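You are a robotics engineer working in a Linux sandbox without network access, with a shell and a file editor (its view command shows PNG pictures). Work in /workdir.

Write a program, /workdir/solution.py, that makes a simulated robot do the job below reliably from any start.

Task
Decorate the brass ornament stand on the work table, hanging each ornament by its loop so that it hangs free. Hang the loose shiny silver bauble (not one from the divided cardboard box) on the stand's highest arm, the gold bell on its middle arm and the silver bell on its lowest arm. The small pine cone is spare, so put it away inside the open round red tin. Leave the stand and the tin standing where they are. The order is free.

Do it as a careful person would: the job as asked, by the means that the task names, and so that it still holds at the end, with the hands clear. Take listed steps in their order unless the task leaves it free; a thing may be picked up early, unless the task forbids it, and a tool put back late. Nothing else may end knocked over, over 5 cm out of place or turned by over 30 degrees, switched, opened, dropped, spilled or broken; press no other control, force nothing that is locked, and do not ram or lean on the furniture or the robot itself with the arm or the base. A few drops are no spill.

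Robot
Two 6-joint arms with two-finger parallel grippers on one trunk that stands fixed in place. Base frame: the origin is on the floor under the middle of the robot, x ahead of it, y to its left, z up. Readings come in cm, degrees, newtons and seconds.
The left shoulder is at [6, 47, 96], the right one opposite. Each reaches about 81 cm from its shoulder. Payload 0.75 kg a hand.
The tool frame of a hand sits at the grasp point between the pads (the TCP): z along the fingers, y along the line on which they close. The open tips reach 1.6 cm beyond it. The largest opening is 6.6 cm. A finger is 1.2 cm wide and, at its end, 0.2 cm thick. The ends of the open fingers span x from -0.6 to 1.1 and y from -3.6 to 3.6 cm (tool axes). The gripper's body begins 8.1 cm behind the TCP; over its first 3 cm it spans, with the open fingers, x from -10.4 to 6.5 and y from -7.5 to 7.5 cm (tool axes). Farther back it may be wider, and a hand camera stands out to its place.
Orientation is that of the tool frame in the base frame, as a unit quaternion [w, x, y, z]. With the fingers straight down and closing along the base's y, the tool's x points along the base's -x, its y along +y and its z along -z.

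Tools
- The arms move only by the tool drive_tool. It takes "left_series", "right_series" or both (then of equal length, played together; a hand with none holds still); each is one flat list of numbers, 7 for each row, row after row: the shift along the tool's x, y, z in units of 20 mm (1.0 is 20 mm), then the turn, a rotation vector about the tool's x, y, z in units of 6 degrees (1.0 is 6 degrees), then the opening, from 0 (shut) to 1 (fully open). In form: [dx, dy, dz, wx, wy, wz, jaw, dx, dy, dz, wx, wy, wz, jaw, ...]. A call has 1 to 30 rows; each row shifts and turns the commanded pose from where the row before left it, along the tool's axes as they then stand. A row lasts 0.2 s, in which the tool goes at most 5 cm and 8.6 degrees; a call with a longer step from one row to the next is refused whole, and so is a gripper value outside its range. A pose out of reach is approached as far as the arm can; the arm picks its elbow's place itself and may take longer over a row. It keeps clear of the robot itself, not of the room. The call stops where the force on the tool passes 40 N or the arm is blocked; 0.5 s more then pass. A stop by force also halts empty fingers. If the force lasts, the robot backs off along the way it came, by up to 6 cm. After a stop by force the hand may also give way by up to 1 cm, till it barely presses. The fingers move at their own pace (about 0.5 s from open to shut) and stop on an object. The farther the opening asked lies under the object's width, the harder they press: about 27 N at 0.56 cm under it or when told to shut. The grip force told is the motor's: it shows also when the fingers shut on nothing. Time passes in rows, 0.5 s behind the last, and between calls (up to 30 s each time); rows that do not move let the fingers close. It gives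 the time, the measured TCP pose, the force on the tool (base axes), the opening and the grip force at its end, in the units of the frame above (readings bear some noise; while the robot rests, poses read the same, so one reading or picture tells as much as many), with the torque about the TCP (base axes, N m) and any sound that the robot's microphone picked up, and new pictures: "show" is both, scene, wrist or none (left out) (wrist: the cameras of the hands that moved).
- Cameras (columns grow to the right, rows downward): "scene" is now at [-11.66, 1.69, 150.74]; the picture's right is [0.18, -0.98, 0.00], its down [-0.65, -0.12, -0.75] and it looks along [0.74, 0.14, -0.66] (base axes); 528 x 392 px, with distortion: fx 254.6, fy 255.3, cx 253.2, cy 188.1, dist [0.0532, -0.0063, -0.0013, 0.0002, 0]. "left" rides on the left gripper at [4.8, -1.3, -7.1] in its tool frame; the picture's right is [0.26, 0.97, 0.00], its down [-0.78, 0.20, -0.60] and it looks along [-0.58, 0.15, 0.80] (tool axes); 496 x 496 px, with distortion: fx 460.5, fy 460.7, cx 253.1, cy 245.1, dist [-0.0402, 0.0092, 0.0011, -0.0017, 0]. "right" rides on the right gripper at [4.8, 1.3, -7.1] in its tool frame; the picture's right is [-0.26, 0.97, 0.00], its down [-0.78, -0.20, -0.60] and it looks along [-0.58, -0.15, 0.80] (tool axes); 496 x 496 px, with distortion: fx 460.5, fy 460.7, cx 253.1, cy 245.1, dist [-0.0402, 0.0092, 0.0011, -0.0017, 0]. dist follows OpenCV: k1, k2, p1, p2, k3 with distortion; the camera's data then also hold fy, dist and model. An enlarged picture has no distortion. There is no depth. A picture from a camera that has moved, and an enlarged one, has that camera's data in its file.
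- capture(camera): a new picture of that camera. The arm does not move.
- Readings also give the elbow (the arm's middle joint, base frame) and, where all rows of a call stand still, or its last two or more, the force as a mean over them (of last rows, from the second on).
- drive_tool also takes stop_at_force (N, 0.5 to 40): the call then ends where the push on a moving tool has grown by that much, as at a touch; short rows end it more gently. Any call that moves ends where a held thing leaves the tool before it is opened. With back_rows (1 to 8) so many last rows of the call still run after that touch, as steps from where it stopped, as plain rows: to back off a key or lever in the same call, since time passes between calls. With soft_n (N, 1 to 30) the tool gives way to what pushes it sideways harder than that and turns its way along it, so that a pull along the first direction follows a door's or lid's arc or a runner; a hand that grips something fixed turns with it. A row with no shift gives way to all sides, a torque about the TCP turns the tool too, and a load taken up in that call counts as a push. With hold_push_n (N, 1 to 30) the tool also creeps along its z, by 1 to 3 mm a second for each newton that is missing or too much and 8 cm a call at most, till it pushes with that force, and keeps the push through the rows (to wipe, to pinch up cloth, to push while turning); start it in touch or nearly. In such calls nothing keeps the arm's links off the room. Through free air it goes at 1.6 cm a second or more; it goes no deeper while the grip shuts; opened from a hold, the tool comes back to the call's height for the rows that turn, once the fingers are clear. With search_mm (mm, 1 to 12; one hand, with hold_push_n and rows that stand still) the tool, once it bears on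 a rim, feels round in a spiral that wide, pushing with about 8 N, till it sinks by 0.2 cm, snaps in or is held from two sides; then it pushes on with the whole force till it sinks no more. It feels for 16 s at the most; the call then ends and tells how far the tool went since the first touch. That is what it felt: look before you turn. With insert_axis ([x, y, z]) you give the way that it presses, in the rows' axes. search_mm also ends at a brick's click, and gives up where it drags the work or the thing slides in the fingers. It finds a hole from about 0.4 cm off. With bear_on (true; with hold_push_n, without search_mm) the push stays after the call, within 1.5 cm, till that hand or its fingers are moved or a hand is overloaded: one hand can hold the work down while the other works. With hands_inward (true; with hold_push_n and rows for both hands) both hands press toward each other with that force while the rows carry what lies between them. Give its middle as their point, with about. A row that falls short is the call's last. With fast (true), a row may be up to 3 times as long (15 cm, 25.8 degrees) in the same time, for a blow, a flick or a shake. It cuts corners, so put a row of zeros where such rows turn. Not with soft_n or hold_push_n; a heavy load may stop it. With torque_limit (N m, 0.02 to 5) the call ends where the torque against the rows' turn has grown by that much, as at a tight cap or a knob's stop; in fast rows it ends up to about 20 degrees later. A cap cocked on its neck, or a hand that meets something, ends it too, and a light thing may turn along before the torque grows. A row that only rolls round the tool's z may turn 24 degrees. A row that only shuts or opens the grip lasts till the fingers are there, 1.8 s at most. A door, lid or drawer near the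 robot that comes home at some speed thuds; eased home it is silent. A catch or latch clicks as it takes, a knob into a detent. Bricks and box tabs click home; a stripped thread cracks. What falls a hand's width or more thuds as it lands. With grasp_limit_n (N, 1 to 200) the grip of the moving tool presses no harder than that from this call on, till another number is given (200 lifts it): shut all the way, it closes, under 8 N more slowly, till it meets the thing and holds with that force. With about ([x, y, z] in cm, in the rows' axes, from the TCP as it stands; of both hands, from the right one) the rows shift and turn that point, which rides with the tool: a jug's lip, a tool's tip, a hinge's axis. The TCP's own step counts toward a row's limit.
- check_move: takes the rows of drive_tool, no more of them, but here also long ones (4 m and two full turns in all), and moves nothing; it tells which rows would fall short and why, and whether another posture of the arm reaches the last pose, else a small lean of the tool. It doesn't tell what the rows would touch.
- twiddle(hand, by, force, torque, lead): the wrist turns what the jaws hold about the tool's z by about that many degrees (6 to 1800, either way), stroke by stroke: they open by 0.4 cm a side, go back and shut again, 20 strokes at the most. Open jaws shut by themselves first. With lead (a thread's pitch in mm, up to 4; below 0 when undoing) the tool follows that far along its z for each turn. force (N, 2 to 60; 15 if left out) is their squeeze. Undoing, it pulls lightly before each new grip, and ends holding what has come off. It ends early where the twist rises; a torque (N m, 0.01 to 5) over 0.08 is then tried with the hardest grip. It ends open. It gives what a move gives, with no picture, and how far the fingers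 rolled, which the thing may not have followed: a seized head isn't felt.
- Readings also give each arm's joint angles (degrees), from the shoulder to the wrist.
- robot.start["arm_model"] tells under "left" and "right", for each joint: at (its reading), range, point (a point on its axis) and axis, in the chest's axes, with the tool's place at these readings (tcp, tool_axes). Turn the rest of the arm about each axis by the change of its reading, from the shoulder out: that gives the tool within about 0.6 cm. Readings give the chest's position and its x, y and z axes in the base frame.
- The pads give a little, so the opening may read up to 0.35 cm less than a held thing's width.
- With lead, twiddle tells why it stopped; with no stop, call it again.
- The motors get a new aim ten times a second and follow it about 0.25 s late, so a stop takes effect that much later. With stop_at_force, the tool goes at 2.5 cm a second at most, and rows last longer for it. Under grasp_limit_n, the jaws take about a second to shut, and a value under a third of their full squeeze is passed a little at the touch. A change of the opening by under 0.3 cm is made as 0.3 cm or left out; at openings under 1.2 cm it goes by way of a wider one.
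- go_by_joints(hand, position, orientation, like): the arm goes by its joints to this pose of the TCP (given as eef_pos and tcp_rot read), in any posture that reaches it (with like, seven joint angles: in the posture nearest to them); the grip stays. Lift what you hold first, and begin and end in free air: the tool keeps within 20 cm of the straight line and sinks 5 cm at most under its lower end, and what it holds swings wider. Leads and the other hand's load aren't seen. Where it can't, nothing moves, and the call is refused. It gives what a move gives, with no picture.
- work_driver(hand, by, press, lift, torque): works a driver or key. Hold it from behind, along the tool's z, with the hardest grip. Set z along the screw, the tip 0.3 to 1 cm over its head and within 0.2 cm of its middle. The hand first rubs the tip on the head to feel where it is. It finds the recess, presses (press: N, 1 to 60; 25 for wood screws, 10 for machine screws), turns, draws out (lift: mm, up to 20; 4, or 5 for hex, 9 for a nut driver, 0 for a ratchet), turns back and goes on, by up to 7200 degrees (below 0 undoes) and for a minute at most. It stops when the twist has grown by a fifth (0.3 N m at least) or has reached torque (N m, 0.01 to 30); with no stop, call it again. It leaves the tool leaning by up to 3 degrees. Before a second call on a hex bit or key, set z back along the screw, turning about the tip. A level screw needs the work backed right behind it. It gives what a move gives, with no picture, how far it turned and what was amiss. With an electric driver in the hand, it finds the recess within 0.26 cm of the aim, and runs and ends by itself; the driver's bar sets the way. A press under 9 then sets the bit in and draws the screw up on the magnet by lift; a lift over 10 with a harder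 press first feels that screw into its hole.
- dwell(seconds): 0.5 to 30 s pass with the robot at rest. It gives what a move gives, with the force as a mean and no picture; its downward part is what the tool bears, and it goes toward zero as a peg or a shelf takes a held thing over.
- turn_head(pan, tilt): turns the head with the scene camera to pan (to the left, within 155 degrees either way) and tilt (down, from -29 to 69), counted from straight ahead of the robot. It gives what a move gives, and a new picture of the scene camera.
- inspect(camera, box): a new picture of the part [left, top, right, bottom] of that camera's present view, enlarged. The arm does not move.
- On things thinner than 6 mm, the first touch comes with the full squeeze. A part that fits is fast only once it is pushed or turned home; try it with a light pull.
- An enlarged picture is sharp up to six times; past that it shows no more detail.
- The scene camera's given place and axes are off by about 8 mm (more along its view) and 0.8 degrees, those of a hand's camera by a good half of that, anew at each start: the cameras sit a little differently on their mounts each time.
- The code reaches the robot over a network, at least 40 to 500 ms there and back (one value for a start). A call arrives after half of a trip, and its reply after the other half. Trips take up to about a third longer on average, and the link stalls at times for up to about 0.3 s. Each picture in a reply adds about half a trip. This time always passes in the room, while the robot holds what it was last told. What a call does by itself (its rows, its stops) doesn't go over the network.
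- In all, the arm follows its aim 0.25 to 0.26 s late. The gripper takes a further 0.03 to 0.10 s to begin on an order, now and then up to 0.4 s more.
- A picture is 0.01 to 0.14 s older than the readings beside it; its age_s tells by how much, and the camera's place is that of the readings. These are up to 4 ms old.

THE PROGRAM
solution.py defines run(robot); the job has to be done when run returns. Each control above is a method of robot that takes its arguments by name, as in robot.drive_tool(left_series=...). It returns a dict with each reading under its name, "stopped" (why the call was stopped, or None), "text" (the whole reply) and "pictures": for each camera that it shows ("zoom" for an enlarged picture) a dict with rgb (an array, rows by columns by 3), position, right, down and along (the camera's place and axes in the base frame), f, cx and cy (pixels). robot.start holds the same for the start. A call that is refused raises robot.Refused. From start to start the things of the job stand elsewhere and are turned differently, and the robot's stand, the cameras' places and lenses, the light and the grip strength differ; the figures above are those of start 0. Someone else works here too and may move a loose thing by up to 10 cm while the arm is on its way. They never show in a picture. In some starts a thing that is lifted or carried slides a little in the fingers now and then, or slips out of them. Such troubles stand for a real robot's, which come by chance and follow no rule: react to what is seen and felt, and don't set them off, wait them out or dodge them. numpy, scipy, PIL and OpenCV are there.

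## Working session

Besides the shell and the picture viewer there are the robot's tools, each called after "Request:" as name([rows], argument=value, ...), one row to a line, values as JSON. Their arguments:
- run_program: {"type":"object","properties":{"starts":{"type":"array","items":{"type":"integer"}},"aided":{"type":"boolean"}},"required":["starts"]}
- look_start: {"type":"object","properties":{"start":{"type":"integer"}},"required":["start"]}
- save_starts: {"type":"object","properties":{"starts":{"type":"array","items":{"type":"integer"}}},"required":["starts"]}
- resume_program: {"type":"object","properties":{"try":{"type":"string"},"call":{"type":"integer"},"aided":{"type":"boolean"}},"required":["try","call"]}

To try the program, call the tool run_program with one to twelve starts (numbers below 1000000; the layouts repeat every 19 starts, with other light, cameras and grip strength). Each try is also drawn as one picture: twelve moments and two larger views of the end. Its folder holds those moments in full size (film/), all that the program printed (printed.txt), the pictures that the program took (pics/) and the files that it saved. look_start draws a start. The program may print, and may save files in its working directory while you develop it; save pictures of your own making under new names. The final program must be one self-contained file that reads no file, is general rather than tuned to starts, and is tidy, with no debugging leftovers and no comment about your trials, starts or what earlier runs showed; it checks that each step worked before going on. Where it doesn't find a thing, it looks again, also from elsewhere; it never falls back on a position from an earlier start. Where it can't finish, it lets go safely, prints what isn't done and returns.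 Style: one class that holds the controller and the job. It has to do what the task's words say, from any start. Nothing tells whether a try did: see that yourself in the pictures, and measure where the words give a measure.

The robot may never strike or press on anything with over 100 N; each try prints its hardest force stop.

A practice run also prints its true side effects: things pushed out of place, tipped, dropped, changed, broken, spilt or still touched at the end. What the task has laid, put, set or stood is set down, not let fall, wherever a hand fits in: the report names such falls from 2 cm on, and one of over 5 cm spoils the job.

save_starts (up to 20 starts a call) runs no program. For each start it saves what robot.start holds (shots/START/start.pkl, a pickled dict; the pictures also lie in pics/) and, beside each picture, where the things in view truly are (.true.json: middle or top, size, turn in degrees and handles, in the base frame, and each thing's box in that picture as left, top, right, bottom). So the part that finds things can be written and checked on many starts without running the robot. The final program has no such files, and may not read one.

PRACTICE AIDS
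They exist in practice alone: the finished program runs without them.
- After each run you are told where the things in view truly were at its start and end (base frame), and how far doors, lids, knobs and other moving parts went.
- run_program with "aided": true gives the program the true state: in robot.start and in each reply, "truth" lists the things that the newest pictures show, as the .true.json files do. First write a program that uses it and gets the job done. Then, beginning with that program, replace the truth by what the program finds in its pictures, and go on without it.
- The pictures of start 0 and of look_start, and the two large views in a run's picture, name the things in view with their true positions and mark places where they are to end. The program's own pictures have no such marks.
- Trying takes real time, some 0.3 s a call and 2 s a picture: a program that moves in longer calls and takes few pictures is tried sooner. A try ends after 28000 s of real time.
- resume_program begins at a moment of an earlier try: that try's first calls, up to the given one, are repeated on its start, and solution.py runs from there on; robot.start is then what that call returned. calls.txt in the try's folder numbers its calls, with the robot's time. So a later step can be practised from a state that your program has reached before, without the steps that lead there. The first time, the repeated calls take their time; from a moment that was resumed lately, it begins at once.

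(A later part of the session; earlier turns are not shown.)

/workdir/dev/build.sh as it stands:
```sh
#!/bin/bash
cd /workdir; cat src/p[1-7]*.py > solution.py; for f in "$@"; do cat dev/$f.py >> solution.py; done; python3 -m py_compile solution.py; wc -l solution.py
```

```bash
cd /workdir && cat src/p6_find.py && sed -n 1,220p src/p7_job.py
```

```text
    # ------------------------------------------------------------ finding things

    def cells(self):
        """Spots at the table's height that cover what the arms can reach."""
        spots = grid(range(24, 90, CELL), range(-48, 49, CELL), [self.table()]).T
        return spots[np.min([norm(spots - shoulder(hand), axis=1) for hand in OTHER], 0) < 84]

    def track_stand(self, view):
        """Makes sure of the stand in a view from the head, and searches for it if it is not where it was."""
        if self.stand_found and self.learn_from_stand(view):
            return True
        found = search_stand(view, self.cells())
        if not found:
            return False
        before = self.stand()
        self.state[STAND_POSE] = *place_of(found.pose)[:2], self.table(), np.arctan2(found.pose[1, 0], found.pose[0, 0])
        self.covariance[STAND_POSE, STAND_POSE] += np.diag([25, 25, 0, 0.1])
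        self.learn(view, found, self.stand, spread(0.1, 0.1))
        self.stand_found = True
        for thing in self.ornaments:
            if thing.arm and thing.placed and thing.pose is not None:
                thing.pose = self.stand() @ inv(before) @ thing.pose
        return True

    def find_stand(self):
        """Turns the head until it sees the stand, and gives that view."""
        for pan, tilt in (0, 45), (0, 38), (20, 45), (-20, 45):
            self.scene = make_view(self.call('turn_head', pan=pan, tilt=tilt)['pictures']['scene'])
            view = self.zoom(apply(about(Z, pan * DEGREE), WORKPLACE), 100, 2)
            if self.track_stand(view):
                return view
        raise RuntimeError('the stand is not found')

    def crossing(self, thing, pose):
        """Where along its arm the rod's line passes the plane of the loop, and how far from the loop's middle."""
        loop = inv(self.stand() @ ARMS[thing.arm]) @ pose @ frame(thing.shape.loop * Z)
        along = place_of(loop) @ loop[:3, 1] / (loop[0, 1] + 1e-9)
        return along, norm(along * X - place_of(loop))

    def screens(self, thing):
        """Boxes for the stand and for the other things that hang on it."""
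        hung = [cubes(carried(other.pose, other.shape.solid)) for other in self.ornaments
                if other.arm and other.placed and other is not thing]
        return joined(altered(STAND.boxes, frames=self.stand() @ STAND.boxes.frames), *hung)

    def screened(self, view, thing):
        return altered(view, boxes=joined(view.boxes, self.screens(thing)))

    def find_hanging(self, view, thing):
        """The fit of an ornament that hangs free from its arm, or None."""
        arm, (along, yaw) = self.stand() @ ARMS[thing.arm], grid((5, 6.5, 8, 9.5), range(40, 141, 20))
        guesses = arm @ frame(np.outer(along, X) - (HANG_DEPTH + thing.shape.loop) * Z) @ about(Z, yaw * DEGREE)
        found = locate([view], thing.shape, guesses, 0.8, 12, spread([1, 1, 0.3], [5, 5, 25]))
        along, aside, _ = apply(inv(arm) @ found.pose, thing.shape.loop * Z)
        hangs = 3 < along < ROD_TIP[0] + 0.5 and abs(aside) < 2 and found.pose[2, 2] > 0.95
        return found if hangs and found.share > 0.55 and found.seen > 0.55 else None

    def confirm(self, view, thing):
        """Whether a view shows a thing where it was left, or the cone in the tin; notes its pose and if it is done."""
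        shape, found = thing.shape, None
        if thing.placed and thing.arm:
            found = self.find_hanging(view, thing)
        elif thing.pose is not None and not thing.placed:
            found = locate_resting(view, shape, self.spot_under(shape, thing.pose), 2.5, min(shape.density, 10),
                                   thing.pose)
            found = found if is_clear(found) and has_tint(view, thing, found.pose) else None
        if not found and shape is CONE and self.tin.pose is not None and is_filled(view, self.tin.pose):
            found, thing.placed = self.tin, True
        if found:
            thing.pose, thing.done = found.pose, thing.placed
        return bool(found)

    def seek(self, view, thing, others, least):
        """Whether a thing is found on the table, away from the others, with at least a share of its outline."""
        shape, best = thing.shape, None
        taken = [apply(other.pose, other.shape.middle) for other in others]

        def plausible(pose):
            apart = all(norm(apply(pose, shape.middle) - middle) > 3.5 for middle in taken)
            return apart and has_tint(view, thing, pose)

        for guesses in [shape.rests[0]] + [rests[::3] for rests in shape.rests[1:]]:
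            found = search(view, shape, self.cells(), guesses, plausible, self.ground)
            if found and (not best or found.score > best.score):
                best = found
            if best and best.share > 0.62:
                break
        if not best or best.share < least:
            return False
        thing.pose, thing.placed, thing.done = best.pose, False, False
        return True

    def examine(self, view, things, last=False):
        """Notes where the things are in a view, and gives those that it does not show. All are first sought where they
        were, so that none is mistaken for another. Only as a last resort do doubtful fits count, and are hung things
        sought that the view hides."""
        views = {thing.name: self.screened(view, thing) for thing in things}
        missing = [thing for thing in things if not self.confirm(views[thing.name], thing)]
        for thing in sorted(missing, key=lambda each: each.shape is CONE):
            others = [other for other in self.things if other.pose is not None and other not in missing]
            marks = apply(thing.pose, solid_of(thing.shape)[:, :3]) if thing.placed and not last else None
            if marks is None or in_sight(views[thing.name], marks).mean() > 0.7:
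                if self.seek(views[thing.name], thing, others, 0.5 if last else 0.6):
                    missing.remove(thing)
        return missing

    def survey(self, things):
        """Looks for things from the head and then, for those that are still missing, from the hands."""
        views = [self.zoom(WORKPLACE, 100, 2)]
        self.covariance[STAND_POSE, STAND_POSE] += np.diag(NUDGE ** 2)
        self.track_stand(views[0])
        missing = self.examine(views[0], things)
        for hand, target, slope in LOOKOUTS:
            if missing:
                options = self.viewpoints(hand, place_of(self.stand()) + target, (34, 40), slope + np.r_[-10, 0, 10], 4)
                self.visit(hand, options, 3 * norm(options.joints - PARKED, axis=1))
                views.append(self.look(hand))
                self.learn_from_stand(views[-1])
                missing = self.examine(views[-1], missing)
                self.park(hand)
        for view in reversed(views):
            missing = self.examine(view, missing, last=True)
        for thing in missing:
            thing.tries += MOST_TRIES // 2 + 1
            thing.done = False
            if not thing.placed:
                thing.pose = None
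    # ------------------------------------------------------------ planning

    def feasible(self, hand, stages, costs, openings, spheres, least=-0.25, margin=2.5, limit=np.inf):
        """Of the options, each with a tool pose and an opening in every stage, gives the indices, joints and costs of
        those that the arm reaches with the least room and that cost less than the limit. A near brush is dear."""
        kept, joints = np.arange(len(costs)), np.zeros((len(costs), 0, 6))
        for tools in stages:
            joints = np.concatenate([joints, self.joints_for(hand, tools[kept])[:, None]], 1)
            total = costs[kept] + strain(joints).max(1)
            good = (total < limit) & (np.ptp(joints, axis=1).max(1) < 45 * DEGREE)
            kept, joints, costs_so_far = kept[good], joints[good], total[good]
        room, total = np.full(len(kept), margin), costs_so_far
        for stage in np.roll(range(len(stages)), 2):
            room = np.minimum(room, self.room(hand, joints[:, stage], openings[stage], spheres))
            total = costs_so_far + 8 * (1 - room / margin) ** 2 + 30 * np.maximum(0.3 - room, 0)
            good = (room > least) & (total < limit)
            kept, joints, room, costs_so_far, total = (each[good] for each in (kept, joints, room, costs_so_far, total))
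        return kept, joints, total

    def gaps(self, thing, poses):
        """How far a thing's body is from the stand and the other things in each of the poses."""
        spheres, body = self.clutter(thing), thing.shape.solid
        centres = body[:, :3] @ poses[:, :3, :3].swapaxes(1, 2) + poses[:, None, :3, 3]
        return (norm(centres[:, :, None] - spheres[:, :3], axis=-1) - body[:, 3:] - spheres[:, 3]).min((1, 2))

    def goals(self, thing):
        """The poses in which a thing may be let go, their costs, and the shifts from them to the stages on the way."""
        if not thing.arm:
            return self.tin_goals()
        arm = self.stand() @ ARMS[thing.arm]
        yaw, side, lean, sway = grid(range(-40, 41, 10), (-90, 90), range(-30, 31, 10),
                                     (-60, -45, -32, -20, -10, 0, 10, 20, 32, 45, 60))
        poses = (arm @ frame([HANG_AT, 0, RELEASE_HEIGHT], np.outer(sway * DEGREE, X)) @ about(Y, lean * DEGREE)
                 @ about(Z, (side + yaw) * DEGREE) @ frame(-thing.shape.loop * Z))
        costs = (yaw / 22) ** 2 + (lean / 14) ** 2 + (sway / 16) ** 2
        rise = (THREAD_HEIGHT - RELEASE_HEIGHT) * Z
        good = (np.hypot(yaw, lean) < 46) & (self.gaps(thing, poses) > 0) & (self.gaps(thing, frame(rise) @ poses) > 0)
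        return Data(poses=poses[good], costs=costs[good], opening=FULL_OPENING, final=True,
                    shifts=[rise + (ENTRY_AT - HANG_AT) * arm[:3, 0], rise, 0 * Z])

    def tin_goals(self):
        if self.tin.pose is None:
            raise RuntimeError('the tin is not found')
        x, y, z, yaw = grid((-1.2, 0, 1.2), (-1.2, 0, 1.2), (1.1, 1.9), range(0, 360, 15))
        level = frame(np.column_stack([x, y, z]), np.outer(yaw * DEGREE, Z))
        heading, tilt, roll = grid(range(0, 360, 30), (22, 45), range(0, 360, 30)) * DEGREE
        leaning = about(Z, heading) @ frame([-1, 0, 3.4]) @ about(Y, tilt) @ about(Z, roll) @ frame(-2.2 * Z)
        return Data(poses=frame(place_of(self.tin.pose)) @ np.vstack([level, leaning]), opening=5.4, final=True,
                    costs=np.r_[(x ** 2 + y ** 2) / 4 + 5 * (z - 1.1), 6 + 8 * tilt], shifts=[8 * Z, 6 * Z, 0 * Z])

    def resting_goals(self, thing):
        """Poses in which a thing can be set down: in its first way or as it rests now, and on the table for sure,
        that is between spots that bore something. Lying, its loop should point at the robot."""
        shape, here = thing.shape, self.spot_under(thing.shape, thing.pose)
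        known = np.array([here, place_of(self.stand())] + self.homes)
        spots = self.ground(np.unique((known[:, None] + known).reshape(-1, 3) / 2, axis=0))
        turns = about(Z, np.arange(0, 360, 24) * DEGREE)
        rests = np.vstack([turns @ shape.rests[0][0], turns @ grounded(shape, thing.pose)])
        poses = frame(0.3 * Z) @ np.vstack([resting_at(shape, rests, spot) for spot in spots])
        gaps = self.gaps(thing, poses)
        costs = (norm(place_of(poses) - here, axis=1) / 8 + np.maximum(4 - gaps, 0)
                 + (poses[:, 2, 2] < 0.9) * (0 if shape.ball else 8 + 2 * poses[:, 0, 2]))
        good = gaps > min(1.5, gaps.max() - 0.1)
        return Data(poses=poses[good], costs=costs[good], opening=shape.grasps[1].opening, final=False,
                    shifts=[LIFT * Z, 0 * Z])

    def delivery(self, hand, thing, grasps, costs, starts, goals, best=None):
        """The cheapest pairing of a grasp with a goal, with the tool poses and joints of its stages, if it beats the
        best so far. `starts` are the postures from which the grasps set out."""
        costs, spheres = np.add.outer(costs, goals.costs).ravel(), self.obstacles(hand, thing)
        openings = [thing.shape.widths[1]] * len(goals.shifts) + [goals.opening] * 2
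        for pairs in np.array_split(np.argsort(costs), len(costs) // 3000 + 1)[:40]:
            limit = best.cost if best else np.inf
            if not len(pairs) or costs[pairs[0]] + 1 > limit:
                break
            grasp, goal = divmod(pairs, len(goals.poses))
            tools = goals.poses[goal] @ grasps[grasp]
            stages = [frame(shift) @ tools for shift in goals.shifts] + [tools, tools @ frame(-APPROACH * Z)]
            swing = 1.5 * np.abs(self.joints_for(hand, stages[0]) - starts[grasp]).max(1)
            kept, joints, totals = self.feasible(hand, stages, costs[pairs] + swing, openings, spheres, limit=limit)
            if len(kept):
                pick = np.argmin(totals)
                best = Data(hand=hand, grasp=grasps[grasp[kept[pick]]], goal=goals.poses[goal[kept[pick]]], goals=goals,
                            cost=totals[pick], tools=[stage[kept[pick]] for stage in stages], joints=joints[pick])
        return best

    def transfer(self, thing, pose, goals, hands):
        """The best way to take a thing from a pose to one of the goals, or None. Grasps already tried are dear."""
        best, loop = None, carried(pose, solid_loop(thing.shape) - [0, 0, 0, 0.5])
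        for kind, hand in product(thing.shape.grasps, hands):
            tools = pose @ kind.poses
            stages = [tools @ frame(-APPROACH * Z), tools, frame(LIFT * Z) @ tools]
            spheres, limit = np.vstack([self.obstacles(hand, thing), loop]), best.cost if best else np.inf
            costs = kind.costs + sum(6 * likeness(tools, tool, 0.45) for tool in thing.grasped)
            kept, joints, costs = self.feasible(hand, stages, costs, [kind.opening] * 3, spheres, limit=limit)
            order = np.argsort(costs)[:300]
            way = self.delivery(hand, thing, kind.poses[kept[order]], costs[order], joints[order, -1], goals, best)
            best = best if way is best else altered(way, opening=kind.opening)
        return best

    def plan(self, thing, hands):
        """A way to the thing's goal, or else a way to set it down for a better grasp, or None."""
        goals, on_table = self.goals(thing), frame(self.table() * Z) @ grounded(thing.shape, thing.pose)
        pose = on_table if on_table[2, 3] > thing.pose[2, 3] else thing.pose
        direct = self.transfer(thing, pose, goals, hands)
        if direct and direct.cost < DIRECT_COST:
            return direct
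        stops, first = self.resting_goals(thing), None
        for _ in range(6):
            step = self.transfer(thing, pose, stops, hands)
            if not step:
                break
            first, onward = first or step, self.transfer(thing, frame(-0.3 * Z) @ step.goal, goals, OTHER)
            if onward and (not direct or onward.cost < direct.cost - 6):
                return step
            stops = altered(stops, costs=stops.costs + 8 * likeness(stops.poses, step.goal, 1))
        return direct or first

    def redelivery(self, hand, thing, goals, near):
        """The stages to one of the goals with the thing as it now lies in the hand, little turned from a pose."""
        turns = norm(spin_of(goals.poses @ inv(near)), axis=1) / (20 * DEGREE)
        goals = altered(goals, costs=goals.costs + np.minimum(turns ** 2, 2 * turns))
        plan = self.delivery(hand, thing, inv(thing.grip)[None], [0], self.joints(hand)[None], goals)
        if not plan:
            raise RuntimeError('its place is out of reach with this grip')
        return plan

    # ------------------------------------------------------------ picking up and letting go

    def accept(self, thing, found):
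        """Takes a close look's fit as a resting thing's pose, and tells how far that is from the last one."""
        if found.share < 0.42 or found.seen < 0.3:
            raise RuntimeError(f'the {thing.name} is not where it was')
        before, thing.pose = thing.pose, found.pose
        return difference(thing.pose, before, thing.shape.middle)[:3]

    def go_and_see(self, hand, thing, near):
        """Looks at a resting thing from a posture near the given one, and from elsewhere until it shows well."""
        shape, eyes, fits, screens = thing.shape, [], [], cubes(self.clutter(thing) + [0, 0, 0, 0.2])
        for _ in range(3):
            options = self.viewpoints(hand, apply(thing.pose, shape.middle), (19, 24, 30), range(30, 81, 10), 2.5)
            marks = apply(thing.pose, np.vstack([shape.solid, solid_loop(shape)[::3]])[:, :3])
            costs = (blindness(options.eyes, shape, thing.pose, eyes) + 2 * norm(options.joints - near, axis=1)
                     + 12 * hidden(options.eyes[:, None], marks[None], screens).mean(1))
            eyes.append(self.visit(hand, options, costs))
            view, spot = self.screened(self.look(hand), thing), self.spot_under(shape, thing.pose)
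            fits.append(locate_resting(view, shape, spot, 3, shape.density, thing.pose))
            found = max(fits, key=lambda each: each.score)
            self.accept(thing, found)
            if found.wire_share > 0.55 or not thing.arm and found.share > 0.55:
                return

    def approach(self, thing, plan):
        return self.joints_for(plan.hand, thing.pose @ plan.grasp @ frame(-APPROACH * Z))

    def check_hold(self, hand, thing):
        if not thing.shape.widths[0] < self.opening(hand) < thing.shape.widths[2]:
            raise RuntimeError('it is not in the fingers')

    def pick_up(self, hand, thing, plan):
        """Closes in on a thing until two looks agree on where it lies, takes it and lifts it."""
        shape, tool = thing.shape, thing.pose @ plan.grasp
        if plan.opening < FULL_OPENING:
            self.set_jaw(hand, plan.opening)
        for look in range(4):
            view = self.screened(self.look(hand), thing)
            found = locate([view], shape, thing.pose[None], 1.5, shape.density, spread([3, 3, 0.25], 2))
            moved = self.accept(thing, found)
            tool = frame(moved) @ tool
            if look == 3 or norm(moved) > 1.5:
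                raise RuntimeError(f'the {thing.name} has moved')
            if look and norm(moved) < 0.5:
                break
            self.glide(hand, tool @ frame(-NEAR * Z))
            self.settle(hand, tool @ frame(-NEAR * Z), 0.2)
        self.glide(hand, tool)
        self.settle(hand, tool, 0.25)
        self.set_jaw(hand, 0)
        grip = inv(self.tool(hand)) @ thing.pose
        thing.grip = frame(-apply(grip, place_of(plan.grasp))[1] * Y) @ grip
        self.held[hand], thing.taken, thing.pose = thing, Data(tool=tool, grip=thing.grip, opening=plan.opening), None
        self.check_hold(hand, thing)
        self.glide(hand, frame(LIFT * Z) @ tool, 1.5)
        self.check_hold(hand, thing)

    def let_go(self, hand, thing, opening, retreat=True):
        tool = self.tool(hand)
        self.set_jaw(hand, opening)
        self.held[hand], thing.pose = None, tool @ thing.grip
        if retreat:
            self.glide(hand, tool @ frame(-APPROACH * Z))

    def set_down(self, hand, thing, above, tool, opening):
        """Lowers a thing from above its goal and lets it go."""
        self.settle(hand, above, 0.3)
        self.glide(hand, tool)
        self.settle(hand, tool, 0.25)
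        self.let_go(hand, thing, max(opening, self.opening(hand) + 1.3))

    def put_back(self, hand, thing):
        """Draws a thing's loop off the arm, if it is on it, and sets the thing down the way it was taken, but higher
        by what it has slid down in the fingers."""
        if thing.placed:
            self.move_loop(hand, thing, ENTRY_AT, THREAD_HEIGHT)
            thing.placed = False
        above, pose = frame(LIFT * Z) @ thing.taken.tool, thing.taken.tool @ thing.grip
        slid = np.clip(self.table() + (grounded(thing.shape, pose) - pose)[2, 3], 0.4, LIFT)
        self.travel(hand, self.joints_for(hand, above))
        thing.grip = thing.taken.grip
        self.set_down(hand, thing, above, frame(slid * Z) @ thing.taken.tool, thing.taken.opening)

    def let_down(self, hand, thing):
        """Lowers a thing straight down as far as there is room, and lets it go."""
        path = self.joints_for(hand, frame(np.outer(np.arange(0, 50, 0.5), -Z)) @ self.tool(hand))
        room = self.room(hand, path, self.opening(hand), self.obstacles(hand), self.load(hand))
        free = (room >= min(room[0], 0)) & np.isfinite(strain(path))
        self.attempt(f'{hand} hand', self.follow, hand, path[:np.argmin(free)], FINE_PACE)
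        self.let_go(hand, thing, FULL_OPENING)

    # ------------------------------------------------------------ hanging and stowing
```

```bash
cd /workdir && sed -n 220,420p src/p7_job.py
```

```text
    # ------------------------------------------------------------ hanging and stowing

    def watch(self, hand, thing, plan, shun=()):
        """Takes the free hand to where its camera sees the loop and the arm of the stand past the working hand."""
        target = apply(self.stand() @ ARMS[thing.arm], np.array([8, 0, -2]))
        postures = self.true_joints(plan.hand, plan.joints)
        options = self.viewpoints(hand, target, (27, 32, 38), range(0, 71, 10), 2.5,
                                  [arm_balls(plan.hand, joints) for joints in postures[::4]])
        rods = unit(apply(self.stand(), STAND.wires[0][::3]) - options.eyes[:, None])
        costs = (4 * (np.einsum('ijk,ik->ij', rods, unit(target - options.eyes)) < np.cos(26 * DEGREE)).mean(1)
                 + blindness(options.eyes, thing.shape, plan.goal, shun)
                 + 0.3 * norm(options.joints - self.joints(hand), axis=1))
        for tool, joints in zip(plan.tools[:2], postures):
            marks = apply(tool @ inv(plan.grasp), solid_of(thing.shape)[:, :3])
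            screens = joined(arm_boxes(plan.hand, joints, 4), self.screens(thing))
            costs += 8 * hidden(options.eyes[:, None], marks[None], screens).mean(1)
        return self.visit(hand, options, costs)

    def view_of_stand(self, hand):
        """A hand's view, corrected by the stand in it; or None, after a look from the head whether that has moved."""
        view = self.look(hand)
        if self.learn_from_stand(view):
            return view
        self.track_stand(self.zoom(WORKPLACE, 100, 2))
        return None

    def measure_grip(self, hand, thing):
        """Measures how the thing lies in the hand, from the free hand and the head; tells whether the loop was seen."""
        self.check_hold(hand, thing)
        views = [self.view_of_stand(OTHER[hand])]
        if not views[0]:
            return False
        tool, shape = self.tool(hand), thing.shape
        expected, head = tool @ thing.grip, self.screened(self.calibrated(altered(self.scene), 'scene'), thing)
        if in_sight(head, apply(expected, shape.wires[0])).mean() > 0.4:
            views.append(self.zoom(apply(expected, shape.loop * Z), 28))
        views, deviations = [self.screened(view, thing) for view in views], spread(1.2, 25 if shape.ball else 12)
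        swing, roll = grid(range(-60, 61, 15), (-25, 0, 25)) * DEGREE
        swung = tool @ about(Y, swing) @ about(Z, roll) @ thing.grip
        for guesses, leeway in (expected[None], 1), (swung, 2), (frame(-3.5 * Z) @ swung, 3):
            found = locate(views, shape, guesses, 2.5, shape.density, leeway * deviations, expected)
            if found.share > 0.45 and found.wire_share > (0.48 if shape.ball else 0.38):
                thing.grip = inv(tool) @ found.pose
                return True
        return False

    def line_up(self, hand, thing, plan, eyes):
        """Brings the loop before the tip of the arm until a look shows it in line with the rod."""
        for _ in range(9):
            seen = self.measure_grip(hand, thing)
            pose = self.tool(hand) @ thing.grip
            plan = self.redelivery(hand, thing, self.goals(thing), pose)
            error = difference(plan.tools[0] @ thing.grip, pose, thing.shape.loop * Z)
            if seen and norm(error[:3]) < 0.8 and norm(error[3:]) < 10 * DEGREE:
                return plan
            if not seen and len(eyes) > 3:
                raise RuntimeError('the loop cannot be seen')
            if not seen:
                eyes.append(self.watch(OTHER[hand], thing, plan, eyes))
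            self.travel(hand, plan.joints[0])
            self.settle(hand, plan.tools[0], 0.3)
        raise RuntimeError('the loop does not stay in line with the arm')

    def move_loop(self, hand, thing, along, height, pace=FINE_PACE):
        """Shifts the middle of the loop to a place along the thing's arm and above it."""
        tool = self.tool(hand)
        aim = apply(self.stand() @ ARMS[thing.arm], along * X + height * Z)
        self.glide(hand, frame(aim - apply(tool @ thing.grip, thing.shape.loop * Z)) @ tool, pace)

    def hang(self, hand, thing, plan, eye):
        eyes = [eye]
        if not self.view_of_stand(OTHER[hand]):
            plan = self.redelivery(hand, thing, self.goals(thing), plan.goal)
        self.travel(hand, plan.joints[0])
        for _ in range(3):
            plan = self.line_up(hand, thing, plan, eyes)
            entry, threaded = plan.tools[:2]
            self.settle(hand, entry, 0.25)
            thing.placed = True
            self.glide(hand, threaded)
            seen = self.measure_grip(hand, thing)
            if not seen:
                eyes.append(self.watch(OTHER[hand], thing, plan, eyes))
                seen = self.measure_grip(hand, thing)
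            along, off = self.crossing(thing, self.tool(hand) @ thing.grip)
            if seen and 4 < along < ROD_LENGTH and off < LOOP_RADIUS:
                self.move_loop(hand, thing, np.clip(along, HANG_AT, HANG_AT + 0.5), RELEASE_HEIGHT, 0.5)
                return self.let_go(hand, thing, FULL_OPENING)
            self.glide(hand, entry)
            thing.placed = False
        raise RuntimeError('the loop does not go onto the arm')

    def stow(self, hand, thing, plan):
        """Sets the thing down in the tin, once two looks from above it agree on where the tin stands."""
        self.travel(hand, plan.joints[0])
        for look in range(6):
            before, deviations = self.tin.pose, resting_deviations(self.tin.pose)
            views = [self.zoom(apply(before, TIN.middle), 44), self.look(hand)]
            found = locate(views[:1], TIN, before[None], 11, TIN.density, deviations)
            moved = self.accept(self.tin, locate(views, TIN, found.pose[None], 0.5, TIN.density, deviations))
            plan = self.redelivery(hand, thing, self.goals(thing), plan.goal)
            self.check_hold(hand, thing)
            if look and norm(moved) < 0.5:
                self.set_down(hand, thing, *plan.tools[1:3], plan.goals.opening)
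                thing.placed = True
                return
            self.travel(hand, plan.joints[1])
        raise RuntimeError('the tin does not stand still')

    def handle(self, thing):
        """Takes a thing to its goal, or sets it down where it can be grasped better."""
        plan = self.plan(thing, OTHER)
        if not plan:
            hand = min(OTHER, key=lambda each: norm(shoulder(each) - place_of(thing.pose)))
            self.go_and_see(hand, thing, PARKED)
            self.park(hand)
            plan = self.plan(thing, OTHER)
        if plan:
            self.go_and_see(plan.hand, thing, self.approach(thing, plan))
            plan = self.plan(thing, [plan.hand])
        if not plan:
            raise RuntimeError('no grasp leads to its place')
        hand, final = plan.hand, plan.goals.final
        thing.grasped.append(thing.pose @ plan.grasp)
        self.travel(hand, self.approach(thing, plan))
        eye = self.watch(OTHER[hand], thing, plan) if final and thing.arm else None
        self.pick_up(hand, thing, plan)
        plan = self.redelivery(hand, thing, plan.goals, plan.goal)
        if not final:
            self.travel(hand, plan.joints[0])
            self.set_down(hand, thing, *plan.tools[:2], plan.goals.opening)
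        elif thing.arm:
            self.hang(hand, thing, plan, eye)
        else:
            self.stow(hand, thing, plan)

    # ------------------------------------------------------------ the whole job

    def clear_hand(self, hand, put_down):
        """Puts down what a hand still holds, opens it and parks its arm."""
        thing = self.held[hand]
        if thing:
            self.set_jaw(hand, 0)
        if thing and self.opening(hand) > 1:
            put_down(hand, thing)
        elif thing:
            self.let_go(hand, thing, FULL_OPENING, thing.placed)
            thing.pose = thing.pose if thing.placed else None
        self.park(hand)
        if self.jaw[hand] < FULL_OPENING:
            self.set_jaw(hand, FULL_OPENING)

    def attempt(self, name, step, *arguments):
        """Takes a step, and tells whether it worked."""
        try:
            step(*arguments)
        except (RuntimeError, ValueError, cv2.error) as trouble:
            print(f'{name}: {trouble}')
            return False
        return True

    def clear_away(self):
        """Clears both hands; each gets several tries, since the other one may be in its way."""
        for put_down in [self.put_back] * 3 + [self.let_down] * 2:
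            if all([self.attempt(f'{hand} hand', self.clear_hand, hand, put_down) for hand in OTHER]):
                return
        raise RuntimeError('the hands cannot be cleared')

    def work(self):
        for hand in OTHER:
            self.jump(hand, PARKED)
        self.examine(self.find_stand(), self.things)
        self.homes = [self.spot_under(thing.shape, thing.pose) for thing in self.things if thing.pose is not None]
        for hand in OTHER:
            if not self.attempt('calibration', self.calibrate, hand):
                self.clear_away()
                self.calibrate(hand)
        for _ in range(4 * MOST_TRIES):
            waiting = [thing for thing in self.ornaments if not thing.done and thing.tries < MOST_TRIES]
            checked = waiting or [thing for thing in self.ornaments if thing.done]
            if not self.attempt('survey', self.survey, [self.tin] + checked):
                self.clear_away()
            ready = [thing for thing in checked if not thing.placed and thing.pose is not None]
            if ready:
                thing = min(ready, key=lambda each: each.tries // 3)
                thing.tries += 1
                self.attempt(thing.name, self.handle, thing)
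                self.clear_away()
            elif not waiting and all(thing.done or thing.tries >= MOST_TRIES for thing in checked):
                return


def run(robot):
    job = Decorator(robot)
    job.attempt('stopped', job.work)
    for thing in job.ornaments:
        if not thing.done:
            print(f'Not done: the {thing.name} is not seen', f'on the {thing.arm} arm.' if thing.arm else 'in the tin.')
```

```bash
cd /workdir && dev/build.sh && cp solution.py dev/solution_tidy_v10.py && rm -rf src_v10 && cp -r src src_v10 && grep -n "open(\|import \|truth" solution.py
```

```text
1593 solution.py
7:from itertools import product
8:from types import SimpleNamespace as Data
10:import cv2
11:import numpy as np
12:from numpy.linalg import inv, norm
13:from scipy.spatial.transform import Rotation
```

Request:
run_program(starts=[213,214,215,216,217,218,219,220,221,222,223,229])

```text
start 213: the program ran to its end; ended at 475 s after 170 calls; force stops 0; side effects: none; picture: runs/029_start213/film.png
truly, at the start (base frame, cm): shiny silver bauble middle [72.9, 24.8, 78.1], turned 135.0 degrees; top arm of the stand top [52.3, 7.1, 109.2], turned -135.0 degrees; gold bell ornament middle [64.7, 15.9, 80.6], turned -50.0 degrees; middle arm of the stand top [59.7, 8.7, 102.2], turned 160.0 degrees; silver bell ornament middle [44.1, -6.2, 80.6], turned 170.0 degrees; low arm of the stand top [50.7, -0.3, 96.2], turned -70.0 degrees; pine cone ornament middle [40.3, -13.4, 81.0], turned 135.0 degrees; round tin middle [51.3, -21.0, 78.7], turned 50.0 degrees
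truly, at the end (base frame, cm): shiny silver bauble middle [51.8, 7.6, 104.3], turned 20.0 degrees; top arm of the stand top [52.3, 7.1, 109.2], turned -135.0 degrees; gold bell ornament middle [59.8, 9.1, 98.0], turned -53.0 degrees; middle arm of the stand top [59.7, 8.7, 102.2], turned 160.0 degrees; silver bell ornament middle [50.1, -0.5, 92.0], turned 124.0 degrees; low arm of the stand top [50.7, -0.3, 96.2], turned -70.0 degrees; pine cone ornament middle [51.0, -20.9, 81.4], turned 125.0 degrees; round tin middle [51.3, -21.0, 78.7], turned 50.0 degrees
truly, parts that move: right back drawer slides from 0 (shut) to 320 (open) mm: 0 at the start, 0 to 0 on the way, 0 at the end
gold bell: the gold bell has moved

start 214: the program ran to its end; ended at 457 s after 150 calls; force stops 0; side effects: none; picture: runs/029_start214/film.png
truly, at the start (base frame, cm): shiny silver bauble middle [69.3, 21.3, 78.1], turned 135.0 degrees; top arm of the stand top [48.8, 3.5, 109.2], turned -135.0 degrees; gold bell ornament middle [58.0, 12.7, 80.6], turned 135.0 degrees; middle arm of the stand top [56.1, 5.2, 102.2], turned 160.0 degrees; silver bell ornament middle [38.5, -7.2, 80.6], turned 68.0 degrees; low arm of the stand top [47.2, -3.8, 96.2], turned -70.0 degrees; pine cone ornament middle [34.9, -14.4, 81.0], turned -133.0 degrees; round tin middle [47.7, -24.0, 78.7], turned 11.0 degrees; brass ornament stand middle [52.5, -0.2, 95.2], turned -45.0 degrees
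truly, at the end (base frame, cm): shiny silver bauble middle [47.9, 4.4, 104.3], turned 66.0 degrees; top arm of the stand top [48.8, 3.5, 109.2], turned -135.0 degrees; gold bell ornament middle [56.4, 6.0, 98.0], turned 120.0 degrees; middle arm of the stand top [56.1, 5.2, 102.2], turned 160.0 degrees; silver bell ornament middle [46.9, -3.9, 92.0], turned 99.0 degrees; low arm of the stand top [47.2, -3.8, 96.2], turned -70.0 degrees; pine cone ornament middle [47.2, -23.7, 81.4], turned -164.0 degrees; round tin middle [47.6, -23.9, 78.7], turned 12.0 degrees
truly, parts that move: right back drawer slides from 0 (shut) to 320 (open) mm: 0 at the start, 0 to 0 on the way, 0 at the end

start 215: the program ran to its end; ended at 430 s after 149 calls; force stops 0; side effects: none; picture: runs/029_start215/film.png
truly, at the start (base frame, cm): shiny silver bauble middle [65.8, 17.7, 78.1], turned 135.0 degrees; top arm of the stand top [45.3, 0.0, 109.2], turned -135.0 degrees; gold bell ornament middle [54.4, 9.2, 80.6], turned 135.0 degrees; middle arm of the stand top [52.6, 1.6, 102.2], turned 160.0 degrees; silver bell ornament middle [35.4, -9.9, 80.6], turned 135.0 degrees; low arm of the stand top [43.6, -7.3, 96.2], turned -70.0 degrees; pine cone ornament middle [30.5, -19.0, 81.0], turned -37.0 degrees; round tin middle [43.1, -26.0, 78.7], turned -7.0 degrees; brass ornament stand middle [49.0, -3.7, 95.2], turned -45.0 degrees
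truly, at the end (base frame, cm): shiny silver bauble middle [44.8, 0.4, 104.3], turned 19.0 degrees; top arm of the stand top [45.3, 0.0, 109.2], turned -135.0 degrees; gold bell ornament middle [52.9, 2.4, 98.0], turned 127.0 degrees; middle arm of the stand top [52.6, 1.6, 102.2], turned 160.0 degrees; silver bell ornament middle [43.5, -7.4, 92.0], turned 131.0 degrees; low arm of the stand top [43.6, -7.3, 96.2], turned -70.0 degrees; pine cone ornament middle [42.7, -25.9, 81.4], turned -58.0 degrees; round tin middle [43.1, -26.0, 78.7], turned -7.0 degrees
truly, parts that move: right back drawer slides from 0 (shut) to 320 (open) mm: 0 at the start, 0 to 0 on the way, 0 at the end

start 216: the program ran to its end; ended at 448 s after 155 calls; force stops 0; side effects: none; picture: runs/029_start216/film.png
truly, at the start (base frame, cm): shiny silver bauble middle [76.4, 28.3, 78.1], turned 135.0 degrees; top arm of the stand top [55.9, 10.6, 109.2], turned -135.0 degrees; gold bell ornament middle [65.1, 19.8, 80.6], turned 135.0 degrees; middle arm of the stand top [63.2, 12.2, 102.2], turned 160.0 degrees; silver bell ornament middle [45.8, -1.1, 80.6], turned -170.0 degrees; low arm of the stand top [54.2, 3.3, 96.2], turned -70.0 degrees; pine cone ornament middle [42.0, -9.1, 81.0], turned -30.0 degrees; round tin middle [65.1, -22.3, 78.7], turned 35.0 degrees
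truly, at the end (base frame, cm): shiny silver bauble middle [55.3, 11.1, 104.2], turned 55.0 degrees; top arm of the stand top [55.9, 10.6, 109.2], turned -135.0 degrees; gold bell ornament middle [63.2, 12.3, 98.0], turned 140.0 degrees; middle arm of the stand top [63.2, 12.2, 102.2], turned 160.0 degrees; silver bell ornament middle [54.1, 3.2, 92.0], turned 130.0 degrees; low arm of the stand top [54.2, 3.3, 96.2], turned -70.0 degrees; pine cone ornament middle [64.6, -22.2, 81.4], turned -30.0 degrees; round tin middle [65.1, -22.3, 78.7], turned 35.0 degrees
truly, parts that move: right back drawer slides from 0 (shut) to 320 (open) mm: 0 at the start, 0 to 0 on the way, 0 at the end

start 217: the program ran to its end; ended at 574 s after 193 calls; force stops 0; side effects: none; picture: runs/029_start217/film.png
truly, at the start (base frame, cm): shiny silver bauble middle [76.4, 28.3, 78.1], turned 135.0 degrees; top arm of the stand top [55.9, 10.6, 109.2], turned -135.0 degrees; gold bell ornament middle [65.1, 22.6, 80.6], turned -129.0 degrees; middle arm of the stand top [63.2, 12.2, 102.2], turned 160.0 degrees; silver bell ornament middle [46.0, 0.7, 80.6], turned 135.0 degrees; low arm of the stand top [54.2, 3.3, 96.2], turned -70.0 degrees; pine cone ornament middle [48.2, -6.9, 81.0], turned -119.0 degrees; round tin middle [65.3, -16.8, 78.7], turned 83.0 degrees
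truly, at the end (base frame, cm): shiny silver bauble middle [55.3, 11.2, 104.2], turned 44.0 degrees; top arm of the stand top [55.9, 10.6, 109.2], turned -135.0 degrees; gold bell ornament middle [63.2, 12.2, 98.0], turned 168.0 degrees; middle arm of the stand top [63.2, 12.2, 102.2], turned 160.0 degrees; silver bell ornament middle [54.0, 3.2, 92.0], turned 136.0 degrees; low arm of the stand top [54.2, 3.3, 96.2], turned -70.0 degrees; pine cone ornament middle [64.5, -16.9, 81.4], turned -161.0 degrees; round tin middle [65.3, -16.8, 78.7], turned 83.0 degrees
truly, parts that move: right back drawer slides from 0 (shut) to 320 (open) mm: 0 at the start, 0 to 0 on the way, 0 at the end
pine cone: the tin is not where it was
pine cone: the pine cone is not where it was

start 218: the program ran to its end; ended at 385 s after 147 calls; force stops 0; side effects: none; picture: runs/029_start218/film.png
truly, at the start (base frame, cm): shiny silver bauble middle [69.3, 21.3, 78.1], turned 135.0 degrees; top arm of the stand top [48.8, 3.5, 109.2], turned -135.0 degrees; gold bell ornament middle [58.0, 12.7, 80.6], turned 135.0 degrees; middle arm of the stand top [56.1, 5.2, 102.2], turned 160.0 degrees; silver bell ornament middle [39.0, -8.6, 80.6], turned 29.0 degrees; low arm of the stand top [47.2, -3.8, 96.2], turned -70.0 degrees; pine cone ornament middle [35.4, -15.0, 81.0], turned -48.0 degrees; round tin middle [55.6, -20.6, 78.7], turned 53.0 degrees; brass ornament stand middle [52.5, -0.2, 95.2], turned -45.0 degrees
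truly, at the end (base frame, cm): shiny silver bauble middle [48.2, 4.1, 104.2], turned 38.0 degrees; top arm of the stand top [48.8, 3.5, 109.2], turned -135.0 degrees; gold bell ornament middle [56.4, 5.9, 98.0], turned 135.0 degrees; middle arm of the stand top [56.1, 5.2, 102.2], turned 160.0 degrees; silver bell ornament middle [47.0, -3.8, 92.0], turned 103.0 degrees; low arm of the stand top [47.2, -3.8, 96.2], turned -70.0 degrees; pine cone ornament middle [55.7, -20.5, 81.4], turned -91.0 degrees; round tin middle [55.6, -20.6, 78.7], turned 53.0 degrees
truly, parts that move: right back drawer slides from 0 (shut) to 320 (open) mm: 0 at the start, 0 to 0 on the way, 0 at the end

start 219: the program ran to its end; ended at 434 s after 166 calls; force stops 0; side effects: none; picture: runs/029_start219/film.png
truly, at the start (base frame, cm): shiny silver bauble middle [76.4, 28.3, 78.1], turned 135.0 degrees; top arm of the stand top [55.9, 10.6, 109.2], turned -135.0 degrees; gold bell ornament middle [66.4, 20.3, 80.6], turned 126.0 degrees; middle arm of the stand top [63.2, 12.2, 102.2], turned 160.0 degrees; silver bell ornament middle [47.3, -3.3, 80.6], turned -123.0 degrees; low arm of the stand top [54.2, 3.3, 96.2], turned -70.0 degrees; pine cone ornament middle [47.9, -14.4, 81.0], turned 142.0 degrees; round tin middle [59.4, -23.8, 78.7], turned 70.0 degrees
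truly, at the end (base frame, cm): shiny silver bauble middle [54.5, 12.0, 104.3], turned 62.0 degrees; top arm of the stand top [55.9, 10.6, 109.2], turned -135.0 degrees; gold bell ornament middle [63.4, 12.7, 98.0], turned 146.0 degrees; middle arm of the stand top [63.2, 12.2, 102.2], turned 160.0 degrees; silver bell ornament middle [54.1, 3.2, 92.0], turned -74.0 degrees; low arm of the stand top [54.2, 3.3, 96.2], turned -70.0 degrees; pine cone ornament middle [59.5, -23.7, 81.4], turned 136.0 degrees; round tin middle [59.4, -23.8, 78.7], turned 70.0 degrees
truly, parts that move: right back drawer slides from 0 (shut) to 320 (open) mm: 0 at the start, 0 to 0 on the way, 0 at the end

start 220: the program ran to its end; ended at 453 s after 165 calls; force stops 0; side effects: none; picture: runs/029_start220/film.png
truly, at the start (base frame, cm): shiny silver bauble middle [76.4, 28.3, 78.1], turned 135.0 degrees; top arm of the stand top [55.9, 10.6, 109.2], turned -135.0 degrees; gold bell ornament middle [65.8, 21.8, 80.6], turned 43.0 degrees; middle arm of the stand top [63.2, 12.2, 102.2], turned 160.0 degrees; silver bell ornament middle [46.0, 0.7, 80.6], turned 135.0 degrees; low arm of the stand top [54.2, 3.3, 96.2], turned -70.0 degrees; pine cone ornament middle [44.6, -8.1, 81.0], turned 65.0 degrees; round tin middle [57.5, -23.0, 78.7], turned -173.0 degrees
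truly, at the end (base frame, cm): shiny silver bauble middle [55.0, 11.5, 104.2], turned 42.0 degrees; top arm of the stand top [55.9, 10.6, 109.2], turned -135.0 degrees; gold bell ornament middle [63.4, 12.8, 98.0], turned -13.0 degrees; middle arm of the stand top [63.2, 12.2, 102.2], turned 160.0 degrees; silver bell ornament middle [53.3, 2.9, 92.0], turned 140.0 degrees; low arm of the stand top [54.2, 3.3, 96.2], turned -70.0 degrees; pine cone ornament middle [57.2, -22.7, 81.4], turned 29.0 degrees; round tin middle [57.5, -23.0, 78.7], turned -173.0 degrees
truly, parts that move: right back drawer slides from 0 (shut) to 320 (open) mm: 0 at the start, 0 to 0 on the way, 0 at the end

start 221: the program ran to its end; ended at 429 s after 153 calls; force stops 0; side effects: none; picture: runs/029_start221/film.png
truly, at the start (base frame, cm): shiny silver bauble middle [72.9, 24.8, 78.1], turned 135.0 degrees; top arm of the stand top [52.3, 7.1, 109.2], turned -135.0 degrees; gold bell ornament middle [61.5, 16.3, 80.6], turned 135.0 degrees; middle arm of the stand top [59.7, 8.7, 102.2], turned 160.0 degrees; silver bell ornament middle [41.9, -3.5, 80.6], turned 27.0 degrees; low arm of the stand top [50.7, -0.3, 96.2], turned -70.0 degrees; pine cone ornament middle [39.2, -12.0, 81.0], turned 54.0 degrees; round tin middle [59.8, -26.1, 78.7], turned 26.0 degrees
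truly, at the end (base frame, cm): shiny silver bauble middle [51.9, 7.5, 104.2], turned 42.0 degrees; top arm of the stand top [52.3, 7.1, 109.2], turned -135.0 degrees; gold bell ornament middle [60.0, 9.6, 98.0], turned 119.0 degrees; middle arm of the stand top [59.7, 8.7, 102.2], turned 160.0 degrees; silver bell ornament middle [49.8, -0.6, 92.0], turned 87.0 degrees; low arm of the stand top [50.7, -0.3, 96.2], turned -70.0 degrees; pine cone ornament middle [59.3, -26.1, 81.4], turned 14.0 degrees; round tin middle [59.5, -26.0, 78.7], turned 26.0 degrees
truly, parts that move: right back drawer slides from 0 (shut) to 320 (open) mm: 0 at the start, 0 to 0 on the way, 0 at the end

start 222: the program ran to its end; ended at 456 s after 163 calls; force stops 0; side effects: none; picture: runs/029_start222/film.png
truly, at the start (base frame, cm): shiny silver bauble middle [65.8, 17.7, 78.1], turned 135.0 degrees; top arm of the stand top [45.3, 0.0, 109.2], turned -135.0 degrees; gold bell ornament middle [54.4, 9.2, 80.6], turned 135.0 degrees; middle arm of the stand top [52.6, 1.6, 102.2], turned 160.0 degrees; silver bell ornament middle [35.4, -9.9, 80.6], turned 135.0 degrees; low arm of the stand top [43.6, -7.3, 96.2], turned -70.0 degrees; pine cone ornament middle [34.6, -19.4, 81.0], turned 35.0 degrees; round tin middle [51.6, -29.3, 78.7], turned -87.0 degrees; brass ornament stand middle [49.0, -3.7, 95.2], turned -45.0 degrees
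truly, at the end (base frame, cm): shiny silver bauble middle [44.6, 0.7, 104.2], turned 43.0 degrees; top arm of the stand top [45.3, 0.0, 109.2], turned -135.0 degrees; gold bell ornament middle [52.7, 2.0, 98.0], turned 137.0 degrees; middle arm of the stand top [52.6, 1.6, 102.2], turned 160.0 degrees; silver bell ornament middle [43.1, -7.5, 92.0], turned 119.0 degrees; low arm of the stand top [43.6, -7.3, 96.2], turned -70.0 degrees; pine cone ornament middle [51.1, -29.4, 81.4], turned -7.0 degrees; round tin middle [51.6, -29.3, 78.7], turned -87.0 degrees
truly, parts that move: right back drawer slides from 0 (shut) to 320 (open) mm: 0 at the start, 0 to 0 on the way, 0 at the end
silver bell: the silver bell is not where it was

start 223: the program ran to its end; ended at 431 s after 168 calls; force stops 0; side effects: none; picture: runs/029_start223/film.png
truly, at the start (base frame, cm): shiny silver bauble middle [76.4, 28.3, 78.1], turned 135.0 degrees; top arm of the stand top [55.9, 10.6, 109.2], turned -135.0 degrees; gold bell ornament middle [67.7, 19.9, 80.6], turned -134.0 degrees; middle arm of the stand top [63.2, 12.2, 102.2], turned 160.0 degrees; silver bell ornament middle [46.0, 0.7, 80.6], turned 135.0 degrees; low arm of the stand top [54.2, 3.3, 96.2], turned -70.0 degrees; pine cone ornament middle [52.0, -7.6, 81.0], turned -83.0 degrees; round tin middle [60.0, -19.7, 78.7], turned -138.0 degrees
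truly, at the end (base frame, cm): shiny silver bauble middle [55.3, 11.2, 104.2], turned 54.0 degrees; top arm of the stand top [55.9, 10.6, 109.2], turned -135.0 degrees; gold bell ornament middle [63.1, 11.8, 98.0], turned 119.0 degrees; middle arm of the stand top [63.2, 12.2, 102.2], turned 160.0 degrees; silver bell ornament middle [53.0, 2.8, 92.0], turned 140.0 degrees; low arm of the stand top [54.2, 3.3, 96.2], turned -70.0 degrees; pine cone ornament middle [59.7, -19.8, 81.4], turned -103.0 degrees; round tin middle [60.0, -19.7, 78.7], turned -138.0 degrees
truly, parts that move: right back drawer slides from 0 (shut) to 320 (open) mm: 0 at the start, 0 to 0 on the way, 0 at the end

start 229: the program ran to its end; ended at 491 s after 166 calls; force stops 0; side effects: none; picture: runs/029_start229/film.png
truly, at the start (base frame, cm): shiny silver bauble middle [76.4, 28.3, 78.1], turned 135.0 degrees; top arm of the stand top [55.9, 10.6, 109.2], turned -135.0 degrees; gold bell ornament middle [69.2, 18.5, 80.6], turned 126.0 degrees; middle arm of the stand top [63.2, 12.2, 102.2], turned 160.0 degrees; silver bell ornament middle [46.0, 0.7, 80.6], turned 135.0 degrees; low arm of the stand top [54.2, 3.3, 96.2], turned -70.0 degrees; pine cone ornament middle [48.5, -7.6, 81.0], turned -40.0 degrees; round tin middle [68.0, -15.4, 78.7], turned 118.0 degrees
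truly, at the end (base frame, cm): shiny silver bauble middle [55.0, 11.4, 104.2], turned 41.0 degrees; top arm of the stand top [55.9, 10.6, 109.2], turned -135.0 degrees; gold bell ornament middle [63.3, 12.5, 98.0], turned 132.0 degrees; middle arm of the stand top [63.2, 12.2, 102.2], turned 160.0 degrees; silver bell ornament middle [53.6, 3.1, 92.0], turned 135.0 degrees; low arm of the stand top [54.2, 3.3, 96.2], turned -70.0 degrees; pine cone ornament middle [67.6, -15.8, 81.4], turned -75.0 degrees; round tin middle [68.0, -15.4, 78.7], turned 119.0 degrees
truly, parts that move: right back drawer slides from 0 (shut) to 320 (open) mm: 0 at the start, 0 to 0 on the way, 0 at the end
pine cone: the pine cone has moved
```

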